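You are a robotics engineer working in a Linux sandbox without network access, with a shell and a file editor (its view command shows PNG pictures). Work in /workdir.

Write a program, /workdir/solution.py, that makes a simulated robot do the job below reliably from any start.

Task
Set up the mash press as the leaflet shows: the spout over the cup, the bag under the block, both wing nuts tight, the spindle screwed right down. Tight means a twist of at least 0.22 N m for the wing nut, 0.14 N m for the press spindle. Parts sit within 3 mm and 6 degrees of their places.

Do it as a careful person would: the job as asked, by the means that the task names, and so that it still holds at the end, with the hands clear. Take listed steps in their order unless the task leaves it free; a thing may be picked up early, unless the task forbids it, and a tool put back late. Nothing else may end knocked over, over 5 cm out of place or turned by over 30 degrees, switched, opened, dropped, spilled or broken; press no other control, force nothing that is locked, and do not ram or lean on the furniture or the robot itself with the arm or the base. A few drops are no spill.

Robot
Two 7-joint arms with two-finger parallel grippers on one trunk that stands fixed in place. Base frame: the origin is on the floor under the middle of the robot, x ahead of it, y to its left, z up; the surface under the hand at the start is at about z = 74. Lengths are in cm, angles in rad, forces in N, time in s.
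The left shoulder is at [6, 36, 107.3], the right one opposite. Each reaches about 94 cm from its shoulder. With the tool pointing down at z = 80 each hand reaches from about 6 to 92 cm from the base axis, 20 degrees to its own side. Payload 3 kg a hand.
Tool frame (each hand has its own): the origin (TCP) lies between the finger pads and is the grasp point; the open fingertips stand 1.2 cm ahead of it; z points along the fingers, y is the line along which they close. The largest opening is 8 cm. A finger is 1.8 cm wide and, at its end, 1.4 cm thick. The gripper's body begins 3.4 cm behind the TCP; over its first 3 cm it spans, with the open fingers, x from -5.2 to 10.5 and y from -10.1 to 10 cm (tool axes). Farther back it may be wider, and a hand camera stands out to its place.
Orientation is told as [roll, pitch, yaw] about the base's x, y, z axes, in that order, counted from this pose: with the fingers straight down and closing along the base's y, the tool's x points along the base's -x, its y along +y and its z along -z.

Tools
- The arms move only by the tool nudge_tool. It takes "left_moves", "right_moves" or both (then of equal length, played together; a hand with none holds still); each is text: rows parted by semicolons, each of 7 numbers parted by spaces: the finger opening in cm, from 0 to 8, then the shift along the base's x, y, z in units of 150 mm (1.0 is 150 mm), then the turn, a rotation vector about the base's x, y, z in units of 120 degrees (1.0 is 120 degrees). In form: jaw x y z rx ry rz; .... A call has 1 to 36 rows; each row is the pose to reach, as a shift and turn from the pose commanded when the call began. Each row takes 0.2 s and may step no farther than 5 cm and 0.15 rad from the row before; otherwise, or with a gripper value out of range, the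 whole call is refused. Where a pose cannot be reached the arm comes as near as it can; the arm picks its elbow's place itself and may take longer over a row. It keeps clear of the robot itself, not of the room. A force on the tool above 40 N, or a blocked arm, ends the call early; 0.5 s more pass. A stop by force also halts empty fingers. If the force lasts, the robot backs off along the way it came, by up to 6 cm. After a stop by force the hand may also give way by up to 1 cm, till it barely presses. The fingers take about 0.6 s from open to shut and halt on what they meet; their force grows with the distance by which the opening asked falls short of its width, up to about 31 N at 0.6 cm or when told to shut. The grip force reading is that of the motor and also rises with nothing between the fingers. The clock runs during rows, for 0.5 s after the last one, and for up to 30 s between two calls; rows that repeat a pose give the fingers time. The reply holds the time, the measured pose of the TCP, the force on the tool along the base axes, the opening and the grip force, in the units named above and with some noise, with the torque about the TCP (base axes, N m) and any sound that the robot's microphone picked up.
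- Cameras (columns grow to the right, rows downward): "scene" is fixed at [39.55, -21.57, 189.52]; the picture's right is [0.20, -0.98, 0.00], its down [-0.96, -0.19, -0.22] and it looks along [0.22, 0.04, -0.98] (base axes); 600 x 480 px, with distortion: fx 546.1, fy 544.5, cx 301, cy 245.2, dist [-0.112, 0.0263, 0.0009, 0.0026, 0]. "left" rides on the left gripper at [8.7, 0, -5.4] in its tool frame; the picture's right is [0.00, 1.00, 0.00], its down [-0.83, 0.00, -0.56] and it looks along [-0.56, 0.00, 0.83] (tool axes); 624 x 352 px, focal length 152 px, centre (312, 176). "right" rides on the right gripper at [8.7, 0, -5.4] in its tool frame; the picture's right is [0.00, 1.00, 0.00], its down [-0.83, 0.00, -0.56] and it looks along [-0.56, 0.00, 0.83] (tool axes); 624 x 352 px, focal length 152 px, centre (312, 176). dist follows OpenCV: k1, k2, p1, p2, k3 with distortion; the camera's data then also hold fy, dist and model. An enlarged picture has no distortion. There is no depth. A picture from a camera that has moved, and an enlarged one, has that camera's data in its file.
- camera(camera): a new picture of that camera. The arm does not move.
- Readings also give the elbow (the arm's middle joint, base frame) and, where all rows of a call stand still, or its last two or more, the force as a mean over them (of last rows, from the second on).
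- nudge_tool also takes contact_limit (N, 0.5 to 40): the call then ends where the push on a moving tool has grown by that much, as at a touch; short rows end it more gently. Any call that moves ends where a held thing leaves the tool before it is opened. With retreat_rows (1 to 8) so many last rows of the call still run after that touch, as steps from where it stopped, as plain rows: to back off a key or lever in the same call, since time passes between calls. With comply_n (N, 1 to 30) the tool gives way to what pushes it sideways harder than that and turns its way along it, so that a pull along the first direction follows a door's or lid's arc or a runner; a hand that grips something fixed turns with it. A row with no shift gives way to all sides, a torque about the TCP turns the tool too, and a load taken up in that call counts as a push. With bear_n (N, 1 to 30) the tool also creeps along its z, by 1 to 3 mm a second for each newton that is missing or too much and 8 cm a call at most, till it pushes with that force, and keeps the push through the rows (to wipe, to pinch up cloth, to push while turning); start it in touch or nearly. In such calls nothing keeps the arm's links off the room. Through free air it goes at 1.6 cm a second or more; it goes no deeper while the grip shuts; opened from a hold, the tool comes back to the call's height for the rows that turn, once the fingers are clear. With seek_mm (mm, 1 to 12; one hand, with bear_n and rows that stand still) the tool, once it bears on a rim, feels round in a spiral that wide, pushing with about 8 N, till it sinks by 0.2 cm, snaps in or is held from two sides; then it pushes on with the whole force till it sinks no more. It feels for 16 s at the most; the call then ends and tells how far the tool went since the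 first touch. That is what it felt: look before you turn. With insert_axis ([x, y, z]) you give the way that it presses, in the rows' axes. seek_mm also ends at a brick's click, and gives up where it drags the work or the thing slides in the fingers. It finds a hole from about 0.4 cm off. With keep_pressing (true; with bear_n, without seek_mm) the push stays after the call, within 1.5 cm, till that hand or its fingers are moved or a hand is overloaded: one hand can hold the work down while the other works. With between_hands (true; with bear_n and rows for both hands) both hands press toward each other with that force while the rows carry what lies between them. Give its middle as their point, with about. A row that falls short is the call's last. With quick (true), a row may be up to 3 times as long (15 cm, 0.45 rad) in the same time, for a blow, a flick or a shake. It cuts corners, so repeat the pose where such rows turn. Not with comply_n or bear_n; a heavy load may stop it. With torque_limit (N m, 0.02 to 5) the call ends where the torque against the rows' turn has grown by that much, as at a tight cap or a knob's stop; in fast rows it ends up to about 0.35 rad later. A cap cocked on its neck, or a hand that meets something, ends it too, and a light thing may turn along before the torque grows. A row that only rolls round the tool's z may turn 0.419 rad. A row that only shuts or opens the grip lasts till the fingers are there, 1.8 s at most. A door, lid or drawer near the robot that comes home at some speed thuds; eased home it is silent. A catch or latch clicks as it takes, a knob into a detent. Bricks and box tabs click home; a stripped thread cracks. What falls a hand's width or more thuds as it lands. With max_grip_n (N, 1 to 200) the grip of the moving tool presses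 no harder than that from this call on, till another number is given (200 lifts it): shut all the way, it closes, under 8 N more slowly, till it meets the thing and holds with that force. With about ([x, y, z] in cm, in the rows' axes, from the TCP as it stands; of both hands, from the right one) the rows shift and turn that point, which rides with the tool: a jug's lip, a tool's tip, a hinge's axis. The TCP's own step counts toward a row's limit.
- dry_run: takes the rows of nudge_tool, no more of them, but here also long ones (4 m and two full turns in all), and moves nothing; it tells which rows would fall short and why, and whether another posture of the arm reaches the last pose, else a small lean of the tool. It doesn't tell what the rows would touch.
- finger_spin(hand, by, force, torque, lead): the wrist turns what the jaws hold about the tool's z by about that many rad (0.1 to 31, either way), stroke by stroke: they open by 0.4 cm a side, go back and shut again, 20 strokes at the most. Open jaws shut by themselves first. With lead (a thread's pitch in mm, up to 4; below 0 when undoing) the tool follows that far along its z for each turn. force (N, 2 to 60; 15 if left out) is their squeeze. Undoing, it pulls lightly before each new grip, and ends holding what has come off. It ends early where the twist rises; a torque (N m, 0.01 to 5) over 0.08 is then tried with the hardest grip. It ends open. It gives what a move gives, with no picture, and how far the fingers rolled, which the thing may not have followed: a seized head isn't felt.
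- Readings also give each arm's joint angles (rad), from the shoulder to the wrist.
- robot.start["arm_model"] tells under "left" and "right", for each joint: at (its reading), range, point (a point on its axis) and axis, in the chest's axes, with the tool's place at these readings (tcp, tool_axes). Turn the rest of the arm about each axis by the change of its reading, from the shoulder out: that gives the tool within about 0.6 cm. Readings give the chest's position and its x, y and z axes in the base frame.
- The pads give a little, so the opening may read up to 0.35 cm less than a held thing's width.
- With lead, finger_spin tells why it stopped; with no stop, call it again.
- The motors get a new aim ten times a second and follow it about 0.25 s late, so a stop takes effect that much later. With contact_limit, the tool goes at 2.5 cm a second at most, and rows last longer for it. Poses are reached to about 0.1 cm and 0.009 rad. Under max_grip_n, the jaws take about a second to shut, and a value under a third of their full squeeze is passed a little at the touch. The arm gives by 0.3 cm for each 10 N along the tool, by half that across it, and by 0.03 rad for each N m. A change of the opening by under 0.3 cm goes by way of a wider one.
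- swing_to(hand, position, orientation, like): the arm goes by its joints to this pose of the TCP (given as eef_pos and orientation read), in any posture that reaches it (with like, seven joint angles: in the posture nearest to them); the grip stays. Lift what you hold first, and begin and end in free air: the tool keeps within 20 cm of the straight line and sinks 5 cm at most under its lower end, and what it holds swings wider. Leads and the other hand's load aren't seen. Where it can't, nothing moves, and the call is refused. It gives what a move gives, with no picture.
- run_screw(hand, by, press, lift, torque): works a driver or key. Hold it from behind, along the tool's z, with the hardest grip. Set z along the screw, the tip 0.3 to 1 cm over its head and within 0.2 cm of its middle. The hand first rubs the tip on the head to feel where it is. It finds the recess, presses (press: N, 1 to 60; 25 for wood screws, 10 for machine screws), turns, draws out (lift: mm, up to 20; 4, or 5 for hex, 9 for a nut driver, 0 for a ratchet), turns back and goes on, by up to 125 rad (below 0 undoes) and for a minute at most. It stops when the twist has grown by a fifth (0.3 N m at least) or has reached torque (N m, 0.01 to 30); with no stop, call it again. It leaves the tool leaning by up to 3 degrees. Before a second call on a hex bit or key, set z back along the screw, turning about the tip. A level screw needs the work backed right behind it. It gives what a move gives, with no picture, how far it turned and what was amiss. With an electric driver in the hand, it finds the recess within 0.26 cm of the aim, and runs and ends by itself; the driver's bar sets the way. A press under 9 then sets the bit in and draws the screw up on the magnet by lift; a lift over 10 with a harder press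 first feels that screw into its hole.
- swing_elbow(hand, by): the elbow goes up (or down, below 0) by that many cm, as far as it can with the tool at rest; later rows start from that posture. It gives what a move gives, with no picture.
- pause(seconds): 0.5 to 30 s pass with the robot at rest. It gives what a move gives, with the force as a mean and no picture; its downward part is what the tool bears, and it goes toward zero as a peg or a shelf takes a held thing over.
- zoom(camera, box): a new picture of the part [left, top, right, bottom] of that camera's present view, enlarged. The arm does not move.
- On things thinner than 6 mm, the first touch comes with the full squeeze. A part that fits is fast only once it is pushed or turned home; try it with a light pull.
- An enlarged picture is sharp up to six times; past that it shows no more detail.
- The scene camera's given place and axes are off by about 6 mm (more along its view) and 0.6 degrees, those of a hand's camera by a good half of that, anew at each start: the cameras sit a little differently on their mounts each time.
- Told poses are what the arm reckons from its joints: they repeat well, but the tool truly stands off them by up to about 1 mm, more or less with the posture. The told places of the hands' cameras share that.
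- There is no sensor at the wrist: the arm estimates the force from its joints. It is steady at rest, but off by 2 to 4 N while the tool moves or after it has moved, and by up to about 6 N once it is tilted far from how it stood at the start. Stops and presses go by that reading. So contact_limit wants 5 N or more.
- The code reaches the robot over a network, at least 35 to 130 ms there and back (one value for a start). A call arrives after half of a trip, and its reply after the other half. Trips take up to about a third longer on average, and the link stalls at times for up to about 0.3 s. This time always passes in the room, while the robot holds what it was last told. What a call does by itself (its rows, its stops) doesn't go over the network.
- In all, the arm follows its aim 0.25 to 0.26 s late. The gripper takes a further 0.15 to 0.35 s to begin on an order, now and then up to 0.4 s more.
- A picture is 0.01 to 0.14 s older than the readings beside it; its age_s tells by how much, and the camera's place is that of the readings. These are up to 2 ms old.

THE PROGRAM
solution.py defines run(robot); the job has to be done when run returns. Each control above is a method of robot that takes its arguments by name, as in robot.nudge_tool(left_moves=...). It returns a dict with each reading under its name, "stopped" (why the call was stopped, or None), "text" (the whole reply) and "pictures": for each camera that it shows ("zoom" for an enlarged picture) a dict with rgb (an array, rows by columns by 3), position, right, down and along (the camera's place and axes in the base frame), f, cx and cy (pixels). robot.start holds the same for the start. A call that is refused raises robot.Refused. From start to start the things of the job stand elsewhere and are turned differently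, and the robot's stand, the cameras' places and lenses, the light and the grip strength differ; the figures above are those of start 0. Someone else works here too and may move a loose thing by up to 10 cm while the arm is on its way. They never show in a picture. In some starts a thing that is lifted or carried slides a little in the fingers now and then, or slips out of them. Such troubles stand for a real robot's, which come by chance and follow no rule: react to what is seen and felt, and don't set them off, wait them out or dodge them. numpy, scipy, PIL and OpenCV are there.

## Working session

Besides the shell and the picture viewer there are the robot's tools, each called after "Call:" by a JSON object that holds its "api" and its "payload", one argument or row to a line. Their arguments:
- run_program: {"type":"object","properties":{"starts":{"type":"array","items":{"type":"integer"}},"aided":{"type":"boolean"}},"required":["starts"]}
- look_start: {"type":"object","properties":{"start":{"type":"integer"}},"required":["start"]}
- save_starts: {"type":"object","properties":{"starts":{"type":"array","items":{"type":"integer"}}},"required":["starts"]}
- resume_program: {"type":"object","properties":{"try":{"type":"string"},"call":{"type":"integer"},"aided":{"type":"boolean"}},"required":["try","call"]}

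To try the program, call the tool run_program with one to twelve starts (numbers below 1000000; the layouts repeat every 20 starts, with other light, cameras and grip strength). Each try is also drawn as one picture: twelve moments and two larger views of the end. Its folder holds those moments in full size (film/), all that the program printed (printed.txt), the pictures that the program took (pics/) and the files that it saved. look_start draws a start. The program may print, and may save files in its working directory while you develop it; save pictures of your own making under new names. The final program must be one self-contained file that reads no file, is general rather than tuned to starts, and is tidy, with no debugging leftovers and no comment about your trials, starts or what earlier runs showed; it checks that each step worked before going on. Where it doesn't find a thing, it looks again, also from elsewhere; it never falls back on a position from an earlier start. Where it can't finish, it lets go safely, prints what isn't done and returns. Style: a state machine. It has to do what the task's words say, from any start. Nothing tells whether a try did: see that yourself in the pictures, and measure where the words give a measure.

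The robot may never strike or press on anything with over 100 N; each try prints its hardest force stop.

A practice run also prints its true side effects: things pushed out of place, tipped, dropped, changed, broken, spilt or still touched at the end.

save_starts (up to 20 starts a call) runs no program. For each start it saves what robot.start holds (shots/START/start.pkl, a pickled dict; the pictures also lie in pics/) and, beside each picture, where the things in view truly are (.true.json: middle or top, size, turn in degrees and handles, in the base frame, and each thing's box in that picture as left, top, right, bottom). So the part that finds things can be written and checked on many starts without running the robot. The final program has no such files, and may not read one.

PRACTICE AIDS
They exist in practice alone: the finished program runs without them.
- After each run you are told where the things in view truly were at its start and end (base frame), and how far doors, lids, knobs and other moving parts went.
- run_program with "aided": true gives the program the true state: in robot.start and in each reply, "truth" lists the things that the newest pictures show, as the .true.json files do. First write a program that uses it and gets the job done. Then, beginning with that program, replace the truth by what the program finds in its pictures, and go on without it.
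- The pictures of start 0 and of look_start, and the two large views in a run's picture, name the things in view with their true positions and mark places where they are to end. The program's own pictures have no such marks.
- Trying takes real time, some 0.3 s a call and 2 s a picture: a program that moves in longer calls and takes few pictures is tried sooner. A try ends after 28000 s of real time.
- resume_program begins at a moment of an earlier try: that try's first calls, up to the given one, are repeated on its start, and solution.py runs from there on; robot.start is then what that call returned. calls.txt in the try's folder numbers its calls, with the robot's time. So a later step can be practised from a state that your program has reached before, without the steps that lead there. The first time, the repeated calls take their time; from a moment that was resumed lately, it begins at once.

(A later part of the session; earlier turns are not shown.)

```bash
cd /workdir; grep -n "" runs/022_start0/printed.txt | cut -c1-235 | sed -n '1p;14,175p'
```

```text
1:== SURVEY  @0 t=0
14:   #23 t=42 r n36 p=[62.03, -21.98, 106.01] o=[0.002, -0.003, -1.304] F=[-0.7, 0.0, -0.4] Tz=0.08 w=8.0 el=138 q5=-0.0 
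15:   found [('press', [72.1, -14.1, -0.2]), ('leaflet', [90.1, -14.2, -0.1]), ('leaflet', [90.2, -76.1, 0.1]), ('new stone', [64.6, -57.6, 7.0]), ('old stone', [79.1, -57.6, 6.2]), ('holder', [78.1, -43.7, -0.3]), ('cup', [55.4, -14.4
16:== CHOOSE  @24 t=42
17:== PLAN cup @24 t=42
18:   plan right hold 6 cost 0.1 grasp [ 55.4  -14.4   76.7    0.07  -0.     0.  ] release [ 62.12 -14.09  77.3    0.19  -0.     0.  ] seats True cpu 0.4
19:== APPROACH cup @24 t=42
20:   #25 t=71 r n14 p=[55.4, -14.43, 82.7] o=[-0.003, 0.005, 0.074] F=[0.6, -0.6, -0.7] Tz=0.18 w=6.41 el=133 q5=-0.1 
21:   belief 0.77 edge 0.83 colour 0.75 spill 0.03 views [26]
22:   place [ 55.38 -14.37  75.8 ] tilt 0.0 | true [55.3, -14.2, 75.8] yaw -124.0 tilt 0 err [ 0.08 -0.17  0.  ]
23:== GRIP cup @26 t=71
24:   #27 t=73 r n3 p=[55.33, -14.4, 79.15] o=[0.005, -0.002, 0.073] F=[0.3, 0.6, 0.4] Tz=0.11 w=6.41 el=132 q5=-0.2 
25:   #28 t=76 r n10 p=[55.41, -14.4, 76.69] o=[0.0, -0.002, 0.066] F=[-0.2, -0.3, -1.3] Tz=0.08 w=6.41 el=130 q5=-0.2 
26:   #29 t=78 r n1 p=[55.41, -14.41, 76.69] o=[0.0, -0.002, 0.066] F=[-0.6, 0.0, -0.8] Tz=0.04 w=4.58 el=130 q5=-0.2 
27:   place [ 55.44 -14.37  75.79] tilt 0.1 | true [55.3, -14.3, 75.8] yaw -124.0 tilt 0 err [ 0.14 -0.07 -0.01]
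28:== CARRY cup @30 t=78
29:   #31 t=80 r n6 p=[62.1, -14.03, 80.37] o=[0.0, -0.001, 0.187] F=[-0.1, 1.0, -0.4] Tz=0.02 w=4.58 el=129 q5=-0.2 
30:== SEAT cup @31 t=80
31:   expected [ 62.13 -13.99  79.47] tilt 0.1 | true [62.0, -13.9, 79.5] yaw -117.0 tilt 0 err [ 0.13 -0.09 -0.03] 
32:   seen     [ 61.98 -14.03  79.61] tilt 0.5 | true [62.0, -13.9, 79.5] yaw -117.0 tilt 0 err [-0.02 -0.13  0.11] diff [-0.14 -0.    0.14  0.04 -0.44  0.08]
33:   #33 t=81 r n2 p=[62.14, -14.12, 79.35] o=[0.0, -0.001, 0.187] F=[-0.2, 0.4, 0.3] Tz=0.1 w=4.58 el=129 q5=-0.2 
34:   #34 t=83 r n5 p=[62.11, -14.11, 78.51] o=[0.0, 0.007, 0.187] F=[1.1, 0.2, -0.6] Tz=0.01 w=4.58 el=128 q5=-0.2 
35:   #35 t=85 r n8 p=[62.16, -14.1, 77.3] o=[0.0, -0.002, 0.186] F=[-0.7, 0.5, 0.0] Tz=0.14 w=4.58 el=127 q5=-0.2 stopped in row 8 (right hand): the force on the tool changed by as much as was asked; the commanded pose now l
36:   #36 t=86 r n1 p=[62.16, -14.1, 77.3] o=[0.0, -0.002, 0.188] F=[-0.7, 0.7, 0.0] Tz=0.15 w=6.38 el=127 q5=-0.2 
37:   #37 t=87 r n3 p=[62.16, -14.11, 78.79] o=[0.0, -0.001, 0.187] F=[0.8, 0.3, -0.2] Tz=-0.08 w=6.38 el=128 q5=-0.2 
38:   guide [ 72.14 -14.13  74.     0.     0.    -0.28]
39:== INSPECT cup @37 t=87
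40:   #38 t=90 r n8 p=[62.09, -14.03, 97.55] o=[0.001, 0.002, -0.126] F=[0.9, 0.6, 0.3] Tz=-0.09 w=6.38 el=136 q5=-0.1 
41:   #40 t=94 r n16 p=[62.2, -14.13, 97.57] o=[-0.005, -0.002, 1.468] F=[-0.3, 0.6, 0.7] Tz=-0.02 w=6.38 el=136 q5=-0.1 
42:   expected [ 62.14 -14.08  76.4 ] tilt 0.0 | true [62.0, -13.9, 76.4] yaw -117.0 tilt 0 err [ 0.14 -0.18 -0.  ] 
43:   seen     [ 62.06 -14.11  76.45] tilt 1.4 | true [62.0, -13.9, 76.4] yaw -117.0 tilt 0 err [ 0.06 -0.21  0.05] diff [-0.13 -0.01  0.05 -0.04  1.36 14.32]
44:   belief 0.82 edge 0.90 colour 0.84 spill 0.06 views [39, 41]
45:== CHOOSE cup @41 t=94
46:== PLAN pan @41 t=94
47:   plan right hold 9 cost 0.5 grasp [50.32  3.23 75.75  0.58 -0.    0.  ] release [ 72.14 -14.13  80.25   0.78  -0.     0.  ] seats True cpu 0.4
48:== APPROACH pan @41 t=94
49:   #42 t=97 r n10 p=[50.29, 3.24, 81.71] o=[0.005, 0.0, 0.581] F=[0.3, 0.4, 0.3] Tz=-0.05 w=6.7 el=130 q5=-0.2 
50:   belief 0.17 edge 0.09 colour 0.40 spill 0.09 views [43]
51:pan: it is not where it was
52:   place [48.66  3.58 75.  ] tilt 0.0 | true [42.5, 7.1, 75.0] yaw -101.0 tilt 0 err [ 6.16 -3.52  0.  ]
53:== SEARCH pan @43 t=97
54:   #44 t=99 r n8 p=[50.33, 3.23, 101.03] o=[-0.002, 0.003, 0.227] F=[-0.1, 0.5, -0.2] Tz=0.01 w=6.7 el=137 q5=-0.1 
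55:   #46 t=103 r n16 p=[50.33, 3.22, 101.01] o=[0.002, -0.007, 1.827] F=[0.3, -0.4, 0.1] Tz=-0.06 w=6.7 el=137 q5=-0.1 
56:   place [40.28  8.41 75.  ] tilt 0.0 | true [40.1, 8.5, 75.0] yaw -101.0 tilt 0 err [ 0.18 -0.09  0.  ]
57:== PLAN pan @47 t=103
58:   plan right hold 9 cost 0.5 grasp [41.95  8.09 75.75  0.59 -0.    0.  ] release [ 72.14 -14.13  80.25   0.78  -0.     0.  ] seats True cpu 0.4
59:== APPROACH pan @47 t=103
60:   #48 t=109 r n13 p=[41.94, 8.15, 81.72] o=[-0.002, 0.004, 0.588] F=[0.8, 0.6, 0.1] Tz=0.11 w=6.7 el=131 q5=-0.2 
61:   belief 0.50 edge 0.68 colour 0.50 spill 0.14 views [49]
62:   place [40.25  8.4  75.  ] tilt 0.0 | true [40.1, 8.5, 75.0] yaw -101.0 tilt 0 err [ 0.15 -0.1   0.  ]
63:== GRIP pan @49 t=109
64:   #50 t=112 r n3 p=[41.92, 8.04, 78.26] o=[0.0, 0.005, 0.588] F=[-0.1, 0.4, 0.1] Tz=0.01 w=6.7 el=130 q5=-0.2 
65:   #51 t=114 r n10 p=[41.91, 8.02, 75.71] o=[0.003, -0.007, 0.588] F=[0.3, -0.2, 0.4] Tz=-0.01 w=6.7 el=128 q5=-0.2 
66:   #52 t=116 r n1 p=[41.91, 8.02, 75.71] o=[0.003, -0.007, 0.588] F=[0.7, -0.3, 0.3] Tz=-0.03 w=6.09 el=128 q5=-0.2 
67:   place [40.24  8.4  74.96] tilt 0.4 | true [40.1, 8.5, 75.0] yaw -101.0 tilt 0 err [ 0.14 -0.1  -0.04]
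68:== CARRY pan @53 t=116
69:   #54 t=122 r n23 p=[72.16, -14.08, 83.42] o=[-0.005, 0.004, 0.775] F=[0.1, 0.8, -0.1] Tz=0.01 w=6.09 el=125 q5=-0.1 
70:== SEAT pan @54 t=122
71:   expected [ 70.45 -14.03  82.67] tilt 0.4 | true [70.4, -13.9, 82.7] yaw -91.0 tilt 1 err [ 0.05 -0.13 -0.03] 
72:   seen     [ 70.43 -14.06  82.82] tilt 0.6 | true [70.4, -13.9, 82.7] yaw -91.0 tilt 1 err [ 0.03 -0.16  0.12] diff [-0.01 -0.01  0.17  0.61 -0.46  0.61]
73:   #56 t=123 r n2 p=[72.04, -14.19, 82.61] o=[0.002, -0.001, 0.784] F=[1.0, 0.2, -1.1] Tz=0.02 w=6.09 el=125 q5=-0.1 
74:   #57 t=125 r n5 p=[72.06, -14.2, 81.63] o=[0.002, -0.001, 0.784] F=[0.2, 0.4, -1.2] Tz=0.18 w=6.09 el=124 q5=-0.1 
75:   #58 t=127 r n8 p=[72.09, -14.18, 80.23] o=[0.002, -0.002, 0.793] F=[-0.1, 0.9, -0.6] Tz=0.06 w=6.09 el=123 q5=-0.1 stopped in row 8 (right hand): the force on the tool changed by as much as was asked; the commanded pose now l
76:   #59 t=128 r n1 p=[72.09, -14.18, 80.23] o=[0.002, -0.002, 0.793] F=[-0.4, 1.2, -0.6] Tz=0.06 w=6.7 el=123 q5=-0.1 
77:   #60 t=129 r n3 p=[72.06, -14.18, 81.71] o=[0.002, -0.002, 0.793] F=[-0.9, -0.2, -1.6] Tz=-0.21 w=6.7 el=124 q5=-0.1 
78:   guide [ 72.03 -14.15  74.     0.     0.    -0.19]
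79:== INSPECT pan @60 t=129
80:   #61 t=132 r n8 p=[72.06, -14.15, 97.58] o=[0.001, 0.0, 1.419] F=[-0.1, 0.6, -0.3] Tz=-0.11 w=6.7 el=130 q5=-0.1 
81:   #63 t=135 r n16 p=[72.05, -14.17, 97.53] o=[-0.002, 0.0, -0.181] F=[0.7, 0.3, -0.7] Tz=-0.13 w=6.7 el=130 q5=0.0 
82:   expected [ 70.33 -14.15  79.5 ] tilt 0.0 | true [70.3, -14.0, 79.5] yaw -90.0 tilt 0 err [ 0.03 -0.15  0.  ] 
83:   seen     [ 70.39 -14.16  79.7 ] tilt 1.6 | true [70.3, -14.0, 79.5] yaw -90.0 tilt 0 err [ 0.09 -0.16  0.2 ] diff [ 0.08  0.    0.23  1.04 -1.23 -0.15]
84:   belief 0.69 edge 0.92 colour 0.55 spill 0.03 views [62, 64]
85:== CHOOSE pan @64 t=135
86:== PLAN barrel @64 t=135
87:   plan right hold 8 cost 0.6 grasp [73.68  9.4  79.6   0.73  0.1  -0.11] release [ 72.03 -14.15  84.5    1.11   0.13  -0.07] seats True cpu 1.1
88:== APPROACH barrel @64 t=135
89:   #65 t=141 r n14 p=[73.63, 9.36, 85.6] o=[0.0, -0.152, 0.729] F=[-0.1, 0.6, -0.8] Tz=-0.01 w=8.0 el=115 q5=-0.1 
90:   belief 0.68 edge 0.68 colour 0.94 spill 0.16 views [66]
91:   place [73.73  9.19 77.3 ] tilt 0.0 | true [73.6, 9.4, 77.3] yaw -120.0 tilt 0 err [ 0.13 -0.21  0.  ]
92:== GRIP barrel @66 t=141
93:   #67 t=143 r n3 p=[73.71, 9.25, 82.12] o=[0.0, -0.15, 0.738] F=[1.0, 0.0, -0.6] Tz=0.04 w=8.0 el=113 q5=-0.1 
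94:   #68 t=146 r n10 p=[73.71, 9.2, 79.62] o=[0.0, -0.15, 0.729] F=[0.1, -0.1, 0.5] Tz=0.05 w=8.0 el=111 q5=-0.1 
95:   #69 t=147 r n1 p=[73.7, 9.2, 79.62] o=[0.0, -0.15, 0.729] F=[0.0, 0.4, 0.3] Tz=0.04 w=6.99 el=111 q5=-0.1 
96:   place [73.68  9.23 77.32] tilt 0.0 | true [73.6, 9.4, 77.3] yaw -120.0 tilt 0 err [ 0.08 -0.17  0.02]
97:== CARRY barrel @70 t=147
98:   #71 t=152 r n19 p=[72.06, -14.19, 87.53] o=[0.002, -0.146, 1.108] F=[1.3, -0.3, -2.4] Tz=0.19 w=6.99 el=128 q5=-0.0 
99:== SEAT barrel @71 t=152
100:   expected [ 72.02 -14.18  85.23] tilt 0.3 | true [72.0, -13.9, 85.2] yaw -98.0 tilt 0 err [ 0.02 -0.28  0.03] 
101:   seen     [ 72.07 -14.1   85.18] tilt 0.3 | true [72.0, -13.9, 85.2] yaw -98.0 tilt 0 err [ 0.07 -0.2  -0.02] diff [ 0.1   0.02 -0.05 -0.32 -0.19  0.02]
102:   #73 t=153 r n2 p=[72.16, -14.14, 86.69] o=[-0.004, -0.152, 1.108] F=[-0.8, -0.3, -1.1] Tz=0.0 w=6.99 el=127 q5=-0.0 
103:   #74 t=155 r n5 p=[72.17, -14.27, 85.84] o=[0.005, -0.145, 1.108] F=[0.9, 0.1, -2.8] Tz=0.09 w=6.99 el=127 q5=-0.0 
104:   #75 t=157 r n8 p=[72.18, -14.15, 84.52] o=[-0.002, -0.15, 1.108] F=[-0.4, 0.6, 0.1] Tz=0.03 w=6.99 el=126 q5=-0.0 stopped in row 8 (right hand): the force on the tool changed by as much as was asked; the commanded pose now l
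105:   #76 t=158 r n1 p=[72.18, -14.15, 84.52] o=[-0.002, -0.15, 1.108] F=[-0.1, 0.7, 0.4] Tz=0.05 w=8.0 el=126 q5=-0.0 
106:   #77 t=160 r n3 p=[72.18, -14.13, 86.03] o=[-0.002, -0.15, 1.108] F=[0.2, 0.6, -0.4] Tz=-0.19 w=8.0 el=127 q5=-0.0 
107:   guide [ 72.11 -14.17  74.     0.     0.    -0.22]
108:== INSPECT barrel @77 t=160
109:   #78 t=162 r n8 p=[72.1, -14.13, 97.53] o=[0.002, 0.005, 1.421] F=[-0.4, 0.4, -1.0] Tz=-0.03 w=8.0 el=130 q5=-0.2 
110:   #80 t=166 r n16 p=[72.09, -14.18, 97.53] o=[0.004, -0.004, -0.18] F=[-0.2, 0.3, -0.5] Tz=-0.11 w=8.0 el=130 q5=0.0 
111:   expected [ 72.11 -14.17  82.2 ] tilt 0.0 | true [72.1, -13.9, 82.2] yaw -98.0 tilt 0 err [ 0.01 -0.27  0.  ] 
112:   seen     [ 72.21 -14.03  82.11] tilt 0.4 | true [72.1, -13.9, 82.2] yaw -98.0 tilt 0 err [ 0.11 -0.13 -0.09] diff [ 0.18  0.08 -0.09  0.26 -0.3  -7.44]
113:   belief 0.81 edge 0.82 colour 0.91 spill 0.06 views [79, 81]
114:== CHOOSE barrel @81 t=166
115:== PLAN bag @81 t=166
116:   plan left hold 5 cost 2.2 grasp [86.52 17.88 78.4  -0.19 -0.06 -0.29] release [54.   12.   78.4  -2.29 -0.23  0.2 ] seats False cpu 3.0
117:== APPROACH bag @81 t=166
118:   #82 t=173 r n17 p=[33.96, -50.05, 112.0] o=[-0.005, 0.0, -0.007] F=[0.2, 0.2, -0.8] Tz=-0.06 w=8.0 el=134 q5=-0.3 
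119:   #83 t=178 l n20 p=[86.49, 17.82, 84.46] o=[0.003, -0.298, -0.196] F=[1.2, -0.8, 1.0] Tz=0.2 w=7.6 el=116 q5=-0.4 
120:   belief 0.72 edge 0.68 colour 0.87 spill 0.06 views [84]
121:   place [86.25 17.86 76.6 ] tilt 0.0 | true [86.4, 17.8, 76.6] yaw -116.0 tilt 0 err [-0.15  0.06  0.  ]
122:== GRIP bag @84 t=178
123:   #85 t=180 l n3 p=[86.25, 17.9, 80.83] o=[-0.005, -0.302, -0.194] F=[1.7, 0.8, 1.8] Tz=0.11 w=7.6 el=114 q5=-0.4 
124:   #86 t=183 l n10 p=[86.28, 17.88, 78.49] o=[0.003, -0.299, -0.196] F=[2.6, 1.7, 0.8] Tz=0.16 w=7.6 el=112 q5=-0.4 
125:   #87 t=186 l n1 p=[86.3, 17.85, 78.46] o=[0.002, -0.3, -0.196] F=[1.8, 2.2, 1.5] Tz=0.21 w=5.65 el=112 q5=-0.4 
126:   place [86.29 17.89 76.66] tilt 0.1 | true [86.4, 17.8, 76.6] yaw -116.0 tilt 0 err [-0.11  0.09  0.06]
127:== CARRY bag @88 t=186
128:   #89 t=192 l n27 p=[53.99, 11.96, 80.38] o=[0.002, -0.297, -2.285] F=[1.6, -1.3, 0.1] Tz=0.19 w=5.65 el=126 q5=-0.6 
129:== SET_DOWN bag @89 t=192
130:   #90 t=194 l n9 p=[53.97, 12.03, 78.49] o=[-0.004, -0.304, -2.281] F=[0.3, 0.1, 1.3] Tz=0.2 w=5.65 el=125 q5=-0.6 stopped in row 9 (left hand): the force on the tool changed by as much as was asked; the commanded pose now li
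131:   #91 t=196 l n1 p=[53.97, 12.03, 78.49] o=[-0.004, -0.304, -2.281] F=[0.3, 0.0, 0.8] Tz=0.22 w=7.57 el=125 q5=-0.6 
132:   #92 t=197 l n3 p=[53.96, 12.08, 79.94] o=[-0.002, -0.304, -2.281] F=[0.5, 0.3, 0.4] Tz=0.17 w=7.57 el=126 q5=-0.5 
133:== SEARCH bag @92 t=197
134:   #93 t=202 l n24 p=[34.04, 49.98, 112.07] o=[0.0, 0.004, -0.002] F=[-0.5, -0.3, 0.1] Tz=0.18 w=7.57 el=125 q5=-0.7 
135:   #94 t=207 r n20 p=[54.01, 12.06, 100.95] o=[-0.002, 0.002, 0.284] F=[0.0, 0.9, -0.8] Tz=-0.19 w=8.0 el=132 q5=-0.2 
136:   #96 t=211 r n16 p=[53.93, 11.95, 101.05] o=[-0.002, -0.002, 1.888] F=[0.0, -0.6, -1.5] Tz=-0.06 w=8.0 el=131 q5=-0.3 
137:   place [54.08 11.91 76.6 ] tilt 0.0 | true [53.9, 12.0, 76.6] yaw 124.0 tilt 0 err [ 0.18 -0.09  0.  ]
138:== PLAN bag @97 t=211
139:   plan right hold 0 cost 1.3 grasp [54.08 11.91 78.4   1.77 -0.    0.  ] release [ 72.22 -14.    86.9   -0.59  -0.     0.  ] seats True cpu 2.4
140:== APPROACH bag @97 t=211
141:   #98 t=217 r n8 p=[54.11, 11.9, 84.4] o=[0.002, 0.003, 1.772] F=[0.4, 1.6, 0.5] Tz=0.0 w=7.6 el=126 q5=-0.4 
142:   belief 0.63 edge 0.66 colour 0.70 spill 0.07 views [99]
143:   place [54.07 11.82 76.6 ] tilt 0.0 | true [53.9, 12.0, 76.6] yaw 124.0 tilt 0 err [ 0.17 -0.18  0.  ]
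144:== GRIP bag @99 t=217
145:   #100 t=219 r n3 p=[54.07, 11.85, 80.88] o=[0.002, -0.005, 1.763] F=[0.6, 0.2, -0.1] Tz=0.16 w=7.6 el=124 q5=-0.4 
146:   #101 t=222 r n10 p=[54.08, 11.85, 78.45] o=[0.002, 0.004, 1.763] F=[0.4, 0.4, 0.6] Tz=0.01 w=7.6 el=122 q5=-0.4 
147:   #102 t=225 r n1 p=[54.09, 11.86, 78.46] o=[0.002, 0.004, 1.763] F=[0.3, 0.3, 0.3] Tz=0.03 w=5.45 el=122 q5=-0.4 
148:   place [54.05 11.88 76.66] tilt 0.3 | true [54.0, 12.0, 76.6] yaw 124.0 tilt 0 err [ 0.05 -0.12  0.06]
149:== CARRY bag @103 t=225
150:   #104 t=231 r n28 p=[72.2, -14.03, 92.35] o=[0.002, -0.003, -0.584] F=[0.6, 0.7, -1.1] Tz=-0.03 w=5.45 el=129 q5=-0.0 
151:== SEAT bag @104 t=231
152:   expected [ 72.25 -14.02  90.55] tilt 0.2 | true [72.1, -13.9, 90.5] yaw -10.0 tilt 0 err [ 0.15 -0.12  0.05] 
153:   seen     [ 72.11 -13.97  90.41] tilt 0.8 | true [72.1, -13.9, 90.5] yaw -10.0 tilt 0 err [ 0.01 -0.07 -0.09] diff [ 0.06 -0.18 -0.14 -0.81 -0.63  0.05]
154:   #106 t=232 r n2 p=[72.14, -14.03, 91.56] o=[-0.003, 0.002, -0.593] F=[0.7, 0.4, -1.5] Tz=-0.03 w=5.45 el=128 q5=-0.0 
155:   #107 t=234 r n5 p=[72.09, -13.92, 90.58] o=[-0.003, 0.002, -0.584] F=[-0.6, 0.2, -2.1] Tz=0.1 w=5.45 el=128 q5=-0.0 
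156:   #108 t=238 r n16 p=[72.16, -14.01, 86.84] o=[0.002, -0.004, -0.585] F=[-0.1, 0.3, -1.6] Tz=0.05 w=5.45 el=126 q5=-0.0 
157:   #109 t=239 r n1 p=[72.16, -14.01, 86.86] o=[0.002, -0.004, -0.585] F=[0.6, -0.3, -0.2] Tz=0.03 w=7.57 el=126 q5=-0.0 
158:   #110 t=240 r n3 p=[72.17, -14.02, 88.35] o=[0.002, -0.004, -0.585] F=[0.2, -0.6, -0.9] Tz=-0.19 w=7.57 el=127 q5=-0.0 
159:   guide [ 72.18 -14.    78.81   0.34  -0.21  26.03]
160:== INSPECT bag @110 t=240
161:   #111 t=242 r n7 p=[72.21, -14.07, 97.58] o=[-0.002, 0.0, -0.176] F=[-0.5, -0.7, -1.8] Tz=-0.05 w=7.57 el=130 q5=-0.1 
162:   #113 t=246 r n16 p=[72.15, -13.9, 97.58] o=[0.0, 0.004, 1.421] F=[0.7, 0.6, -0.6] Tz=-0.13 w=7.57 el=130 q5=-0.2 
163:   expected [ 72.18 -14.    82.  ] tilt 0.0 | true [72.1, -13.9, 82.0] yaw -10.0 tilt 0 err [ 0.08 -0.1   0.  ] 
164:   seen     [ 72.31 -13.91  81.32] tilt 5.9 | true [72.1, -13.9, 82.0] yaw -10.0 tilt 0 err [ 0.21 -0.01 -0.68] diff [-0.41  0.07 -0.67  1.13  5.81 17.34]
165:   belief 0.53 edge 0.82 colour 0.62 spill 0.26 views [112, 114]
166:== CHOOSE bag @114 t=246
167:== PLAN block @114 t=246
168:   plan right hold 10 cost 0.4 grasp [ 80.33 -33.53  77.77   1.23   0.14  -0.05] release [ 72.18 -14.    88.37   0.91   0.12  -0.09] seats True cpu 0.9
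169:== APPROACH block @114 t=246
170:   #115 t=253 r n12 p=[80.37, -33.64, 83.76] o=[0.002, -0.152, 1.234] F=[0.8, -0.6, 0.3] Tz=-0.14 w=4.47 el=121 q5=-0.1 
171:   belief 0.77 edge 0.79 colour 0.75 spill 0.00 views [116]
172:   place [ 80.28 -33.6   75.8 ] tilt 0.0 | true [80.3, -33.4, 75.8] yaw -52.0 tilt 0 err [-0.02 -0.2   0.  ]
173:== GRIP block @116 t=253
174:   #117 t=255 r n3 p=[80.23, -33.52, 80.26] o=[0.002, -0.152, 1.225] F=[0.1, -0.7, -0.3] Tz=0.16 w=4.47 el=119 q5=-0.1 
175:   #118 t=258 r n10 p=[80.3, -33.63, 77.78] o=[0.002, -0.152, 1.225] F=[0.1, 0.4, -1.1] Tz=-0.04 w=4.47 el=118 q5=-0.1 
```

View /workdir/runs/022_start0/film.png

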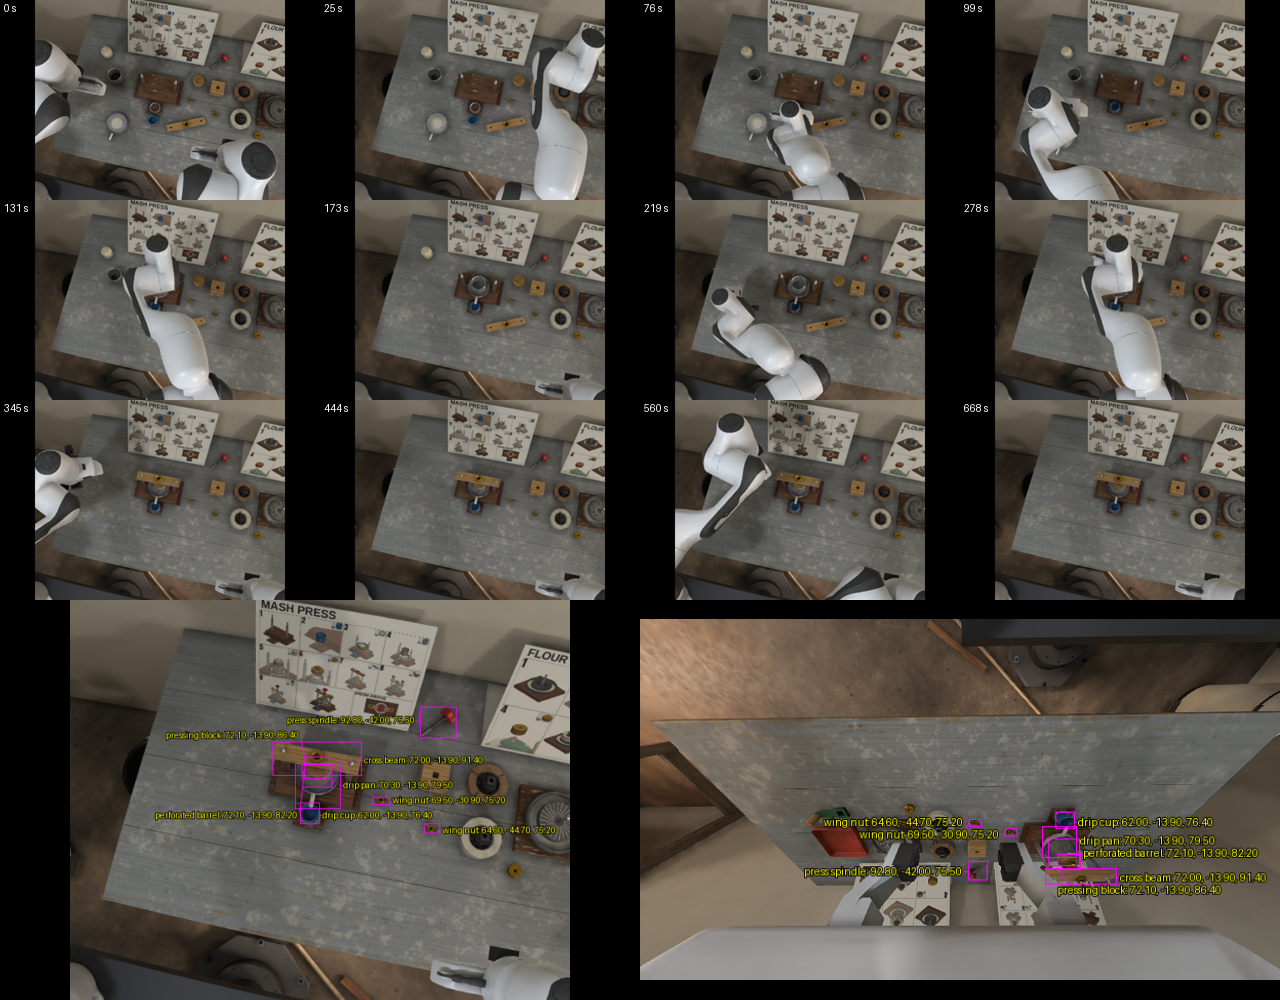

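```bash
cd /workdir; wc -l src/*.py; sed -n 170,215p runs/022_start0/printed.txt | cut -c1-220; cat hooks.py; cat build.sh
```

```text
   21 src/00_head.py
   93 src/10_geometry.py
  162 src/20_shapes.py
  153 src/25_things.py
  303 src/30_view.py
  139 src/40_arm.py
   95 src/50_scene.py
  184 src/60_plan.py
  275 src/70_job.py
 1425 total
   #115 t=253 r n12 p=[80.37, -33.64, 83.76] o=[0.002, -0.152, 1.234] F=[0.8, -0.6, 0.3] Tz=-0.14 w=4.47 el=121 q5=-0.1 
   belief 0.77 edge 0.79 colour 0.75 spill 0.00 views [116]
   place [ 80.28 -33.6   75.8 ] tilt 0.0 | true [80.3, -33.4, 75.8] yaw -52.0 tilt 0 err [-0.02 -0.2   0.  ]
== GRIP block @116 t=253
   #117 t=255 r n3 p=[80.23, -33.52, 80.26] o=[0.002, -0.152, 1.225] F=[0.1, -0.7, -0.3] Tz=0.16 w=4.47 el=119 q5=-0.1 
   #118 t=258 r n10 p=[80.3, -33.63, 77.78] o=[0.002, -0.152, 1.225] F=[0.1, 0.4, -1.1] Tz=-0.04 w=4.47 el=118 q5=-0.1 
   #119 t=259 r n1 p=[80.3, -33.62, 77.78] o=[0.002, -0.152, 1.225] F=[-0.1, 0.3, -1.2] Tz=-0.06 w=2.73 el=118 q5=-0.1 
   place [ 80.33 -33.51  75.81] tilt 0.2 | true [80.3, -33.4, 75.8] yaw -52.0 tilt 0 err [ 0.03 -0.11  0.01]
== CARRY block @120 t=259
   #121 t=264 r n16 p=[72.22, -14.0, 91.78] o=[-0.004, -0.145, 0.915] F=[0.2, -1.0, -1.2] Tz=-0.03 w=2.73 el=129 q5=-0.1 
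== SEAT block @121 t=264
   expected [ 72.29 -13.92  89.81] tilt 0.4 | true [72.2, -13.8, 89.8] yaw -69.0 tilt 1 err [ 0.09 -0.12  0.01] 
   seen     [ 72.32 -13.84  89.71] tilt 1.6 | true [72.2, -13.8, 89.8] yaw -69.0 tilt 1 err [ 0.12 -0.04 -0.09] diff [ 0.    0.05 -0.1  -1.13  0.68  0.03]
   #123 t=265 r n2 p=[72.08, -14.15, 90.82] o=[0.003, -0.15, 0.913] F=[0.8, -0.4, -0.3] Tz=0.01 w=2.73 el=129 q5=-0.1 
   #124 t=266 r n5 p=[72.14, -14.14, 90.02] o=[0.002, -0.15, 0.913] F=[-0.4, 0.6, -1.3] Tz=0.03 w=2.73 el=129 q5=-0.1 
   #125 t=269 r n9 p=[72.18, -14.08, 88.37] o=[-0.003, -0.157, 0.915] F=[0.6, 0.0, 0.4] Tz=0.06 w=2.73 el=128 q5=-0.1 stopped in row 9 (right hand): the force on the tool changed by as much as was asked; the commanded po
   #126 t=270 r n1 p=[72.17, -14.08, 88.37] o=[-0.003, -0.157, 0.915] F=[0.6, -0.1, 0.4] Tz=0.09 w=4.52 el=128 q5=-0.1 
   #127 t=272 r n3 p=[72.19, -14.1, 89.88] o=[-0.003, -0.157, 0.915] F=[0.0, -1.5, -1.2] Tz=-0.13 w=4.52 el=129 q5=-0.1 
   guide [ 72.18 -14.03  78.81   0.34  -0.21  26.03]
== INSPECT block @127 t=272
   #128 t=274 r n9 p=[72.16, -14.04, 97.53] o=[-0.002, 0.0, 1.419] F=[0.8, 0.5, -1.1] Tz=-0.16 w=4.52 el=130 q5=-0.2 
   #130 t=278 r n16 p=[72.19, -14.0, 97.57] o=[0.005, 0.0, -0.177] F=[0.8, -0.7, -0.2] Tz=-0.03 w=4.52 el=130 q5=-0.1 
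   expected [ 72.18 -14.03  86.4 ] tilt 0.0 | true [72.1, -13.9, 86.4] yaw -69.0 tilt 0 err [ 0.08 -0.13 -0.  ] 
   seen     [ 72.2  -14.01  86.36] tilt 0.2 | true [72.1, -13.9, 86.4] yaw -69.0 tilt 0 err [ 0.1  -0.11 -0.04] diff [ 0.01  0.02 -0.04  0.18  0.09  5.51]
   belief 0.78 edge 0.82 colour 0.88 spill 0.08 views [129, 131]
== CHOOSE block @131 t=278
== PLAN beam @131 t=278
   plan right hold 0 cost 0.2 grasp [ 56.63 -31.09  75.6    1.98  -0.     0.  ] release [ 72.11 -14.17  91.6    1.57  -0.     0.  ] seats True cpu 0.1
== APPROACH beam @131 t=278
   #132 t=284 r n23 p=[56.62, -31.1, 81.55] o=[0.0, 0.0, 1.983] F=[-0.2, 1.1, -0.3] Tz=0.04 w=5.42 el=134 q5=-0.2 
   belief 0.85 edge 0.91 colour 0.81 spill 0.01 views [133]
   place [ 56.53 -31.18  75.4 ] tilt 0.0 | true [56.5, -31.0, 75.4] yaw -66.0 tilt 0 err [ 0.03 -0.18  0.  ]
== GRIP beam @133 t=284
   #134 t=286 r n3 p=[56.53, -31.19, 78.09] o=[0.0, 0.0, 1.983] F=[0.7, 1.9, 0.9] Tz=0.04 w=5.42 el=132 q5=-0.2 
   #135 t=289 r n10 p=[56.57, -31.16, 75.64] o=[0.002, 0.0, 1.974] F=[-0.5, 0.1, 0.0] Tz=0.02 w=5.42 el=130 q5=-0.2 
   #136 t=291 r n1 p=[56.58, -31.15, 75.63] o=[0.0, 0.0, 1.974] F=[-1.3, 1.0, 0.2] Tz=0.1 w=3.57 el=130 q5=-0.2 
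   place [ 56.54 -31.17  75.43] tilt 0.0 | true [56.5, -31.0, 75.4] yaw -66.0 tilt 0 err [ 0.04 -0.17  0.03]
== CARRY beam @137 t=291
   #138 t=294 r n13 p=[72.02, -14.2, 97.67] o=[-0.004, 0.004, 1.573] F=[-0.2, 0.1, -1.5] Tz=-0.03 w=3.57 el=130 q5=-0.2 
== SEAT beam @138 t=294
   expected [ 71.97 -14.21  97.47] tilt 0.3 | true [71.9, -14.0, 97.4] yaw -89.0 tilt 0 err [ 0.07 -0.21  0.07] 
   seen     [ 71.97 -14.21  97.47] tilt 0.8 | true [71.9, -14.0, 97.4] yaw -89.0 tilt 0 err [ 0.07 -0.21  0.07] diff [ 0.02  0.   -0.    0.14 -0.52 -0.1 ]
   #140 t=295 r n2 p=[72.3, -14.25, 96.81] o=[0.002, -0.005, 1.555] F=[-0.5, 0.4, -0.5] Tz=0.05 w=3.57 el=130 q5=-0.2 
   #141 t=297 r n5 p=[72.34, -14.21, 95.94] o=[-0.002, 0.004, 1.555] F=[-0.7, -0.6, -0.9] Tz=0.0 w=3.57 el=129 q5=-0.2 
   #142 t=300 r n20 p=[72.2, -14.22, 93.46] o=[0.0, 0.0, 1.557] F=[-0.4, 1.1, -1.9] Tz=0.06 w=3.57 el=129 q5=-0.2 stopped in row 12 (right hand): the force on the tool changed by as much as was asked; the commanded pose 
   #143 t=301 r n2 p=[72.51, -14.3, 96.8] o=[0.001, 0.0, 1.567] F=[-1.3, -0.6, -1.8] Tz=-0.07 w=3.57 el=129 q5=-0.2 


# ================= DEV HOOKS =================
import pickle, os, time, json, sys
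np.set_printoptions(precision=2, suppress=True, linewidth=200)
def vec(P): return np.r_[P[:3,3],np.degrees(Rotation.from_matrix(P[:3,:3]).as_rotvec())]
class Spy:
    def __init__(s,robot,n=0): s.r=robot; s.start=robot.start; s.Refused=robot.Refused; s.n=n; s.truth=None
    def __getattr__(s,name):
        def f(**k):
            r=getattr(s.r,name)(**k); s.n+=1
            if r.get('truth') is not None: s.truth=r['truth']
            if name=='nudge_tool':
                h='left' if 'left_moves' in k else 'right'; rows=k[h+'_moves'].count(';')+1
                extra=[l for l in r['text'].split('\n') if not l.startswith(('time','left_','right_','chest','left joints','right joints','stopped'))]
                print(f"   #{s.n} t={r['time']:.0f} {h[0]} n{rows} p={r[h+'_eef_pos']} o={r[h+'_orientation']} F={r[h+'_ft_force']} Tz={r[h+'_ft_torque'][2]} w={r[h+'_gripper_width']} el={r[h+'_elbow'][2]:.0f} q5={r[h+'_joint angles'][4]:.1f}",(r['stopped'] or '')[:110],*extra)
            return r
        return f
VIEWS=[]
_look=Hand.look
def look(self,points=None):
    v=_look(self,points); spy=self.link.robot
    VIEWS.append(dict(n=spy.n,side=self.side,tool=v.tool,width=self.width,rgb=v.rgb.astype(np.uint8),focal=v.focal,centre=v.centre,told=v.told,truth=spy.truth))
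    v.n=spy.n
    return v
Hand.look=look
_belief=belief
LOUD=[True]
def belief(views,kind,place,screens=()):
    b=_belief(views,kind,place,screens)
    if sys._getframe(1).f_code.co_name!='search' or 'self' in sys._getframe(1).f_locals: print(f'   belief {b:.2f} edge {edge_match(views,kind,place,screens):.2f} colour {colour_match(views,kind,place,screens):.2f} spill {spill(views,kind,place,screens):.2f} views',[v.n for v in views])
    return b
NAMES={'cup':'drip cup','pan':'drip pan','barrel':'perforated barrel','bag':'cassava mash bag','block':'pressing block','beam':'cross beam','nut':'wing nut','spindle':'press spindle'}
MID={'cup':(0,0,1.8),'pan':(-1.7,0,1),'barrel':(0,0,3.3),'bag':(0,0,2.6),'block':(0,0,1.8),'beam':(0,0,1.4),'nut':(0,0,1.2),'spindle':(0,0,5)}
def vs_truth(job,place):
    c=carry(place,np.array(MID[job.part.name],float)); T=[t for t in job.link.robot.truth or [] if t['name']==NAMES[job.part.name]]
    if not T: return f'{c}'
    t=min(T,key=lambda t:np.linalg.norm(t['centre']-c)); return f"{c} tilt {np.degrees(tilt_of(place)):.1f} | true {t['centre']} yaw {t['yaw']} tilt {t['tilt']} err {c-t['centre']}"
def note(self,seen=None,place=None,views=None,**k):
    if seen is not None: print('   expected',vs_truth(self,place),'\n   seen    ',vs_truth(self,seen),'diff',vec(inverse(place)@seen))
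    for a,b in k.items(): print('   ',a,b)
Job.note=note
def snapshot(job,state):
    st=job.step and dict(vars(job.step),hand=job.step.hand.side,hold=job.part.kind.holds.index(job.step.hold) if job.step.hold in job.part.kind.holds else None)
    return dict(n=job.link.robot.n,state=state.name,tours=job.tours,part=job.part and job.scene.parts.index(job.part),step=st,
        hands={h.side:(h.mount,h.white,h.jaw) for h in job.hands},
        things=[{k:getattr(t,k) for k in('place','tight','done','setbacks')}|dict(failures=list(t.failures)) for t in job.scene.things])
def restore(job,s):
    job.tours=s['tours']; job.part=None if s['part'] is None else job.scene.parts[s['part']]
    for h in job.hands: h.mount,h.white,h.jaw=s['hands'][h.side]
    for t,d in zip(job.scene.things,s['things']): vars(t).update(d)
    if s['step'] and s['step']['hold'] is not None:
        job.step=Plan(**dict(s['step'],hand=job.right if s['step']['hand']=='right' else job.left,hold=job.part.kind.holds[s['step']['hold']]))
    return State[s['state']]
def run(robot):
    spy=Spy(robot); snaps=[]; state=State.SURVEY
    cfg=json.load(open('/workdir/dev.json'))
    if robot.start['time']>0.5:
        old=pickle.load(open(f"/workdir/runs/{cfg['try']}/snaps.pkl",'rb')); s=[s for s in old if s['n']==cfg['call']][cfg.get('which',0)]
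        first=pickle.load(open('/workdir/shots/0/start.pkl','rb')); spy.n=cfg['call']
        spy.start=pickle.load(open(f"/workdir/runs/{cfg['try']}/first.pkl",'rb'))
        job=Job(spy); job.link.call('pause',seconds=0.5); state=restore(job,s)
    else: job=Job(spy)
    pickle.dump(spy.start,open('first.pkl','wb'))
    for name in State:
        if name is State.END: continue
        def wrapped(f=getattr(job,name.name.lower()),name=name):
            snaps.append(snapshot(job,name)); pickle.dump(snaps,open('snaps.pkl','wb'))
            print(f"== {name.name} {job.part.name if job.part else ''} @{spy.n} t={job.link.reply['time']:.0f}")
            if [name.name,job.part and job.part.name]==cfg.get('stop'): return State.END
            t0=time.process_time(); nxt=f()
            if name is State.SURVEY: print('   found',[(t.name,None if t.place is None else vec(t.place)[[0,1,5]].round(1).tolist()) for t in job.scene.things],'mount',vec(job.right.mount))
            if name is State.PLAN and job.step: p=job.step; print(f"   plan {p.hand.side} hold {job.part.kind.holds.index(p.hold)} cost {p.cost:.1f} grasp {p.grasp} release {p.release} seats {p.seats} cpu {time.process_time()-t0:.1f}")
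            if name in(State.APPROACH,State.GRIP,State.SEARCH) and job.part.place is not None: print('   place',vs_truth(job,job.part.place))
            if name is State.SEAT: print('   guide',vec(job.part.guide.place))
            return nxt
        setattr(job,name.name.lower(),wrapped)
    try: job.run(state) if state is not State.SURVEY else job.run()
    finally: pickle.dump(VIEWS,open('views.pkl','wb'))
#!/bin/bash
cd /workdir; cat src/*.py > solution.py; [ "$1" = dev ] && cat hooks.py >> solution.py; python -c "import solution" && wc -l solution.py
```

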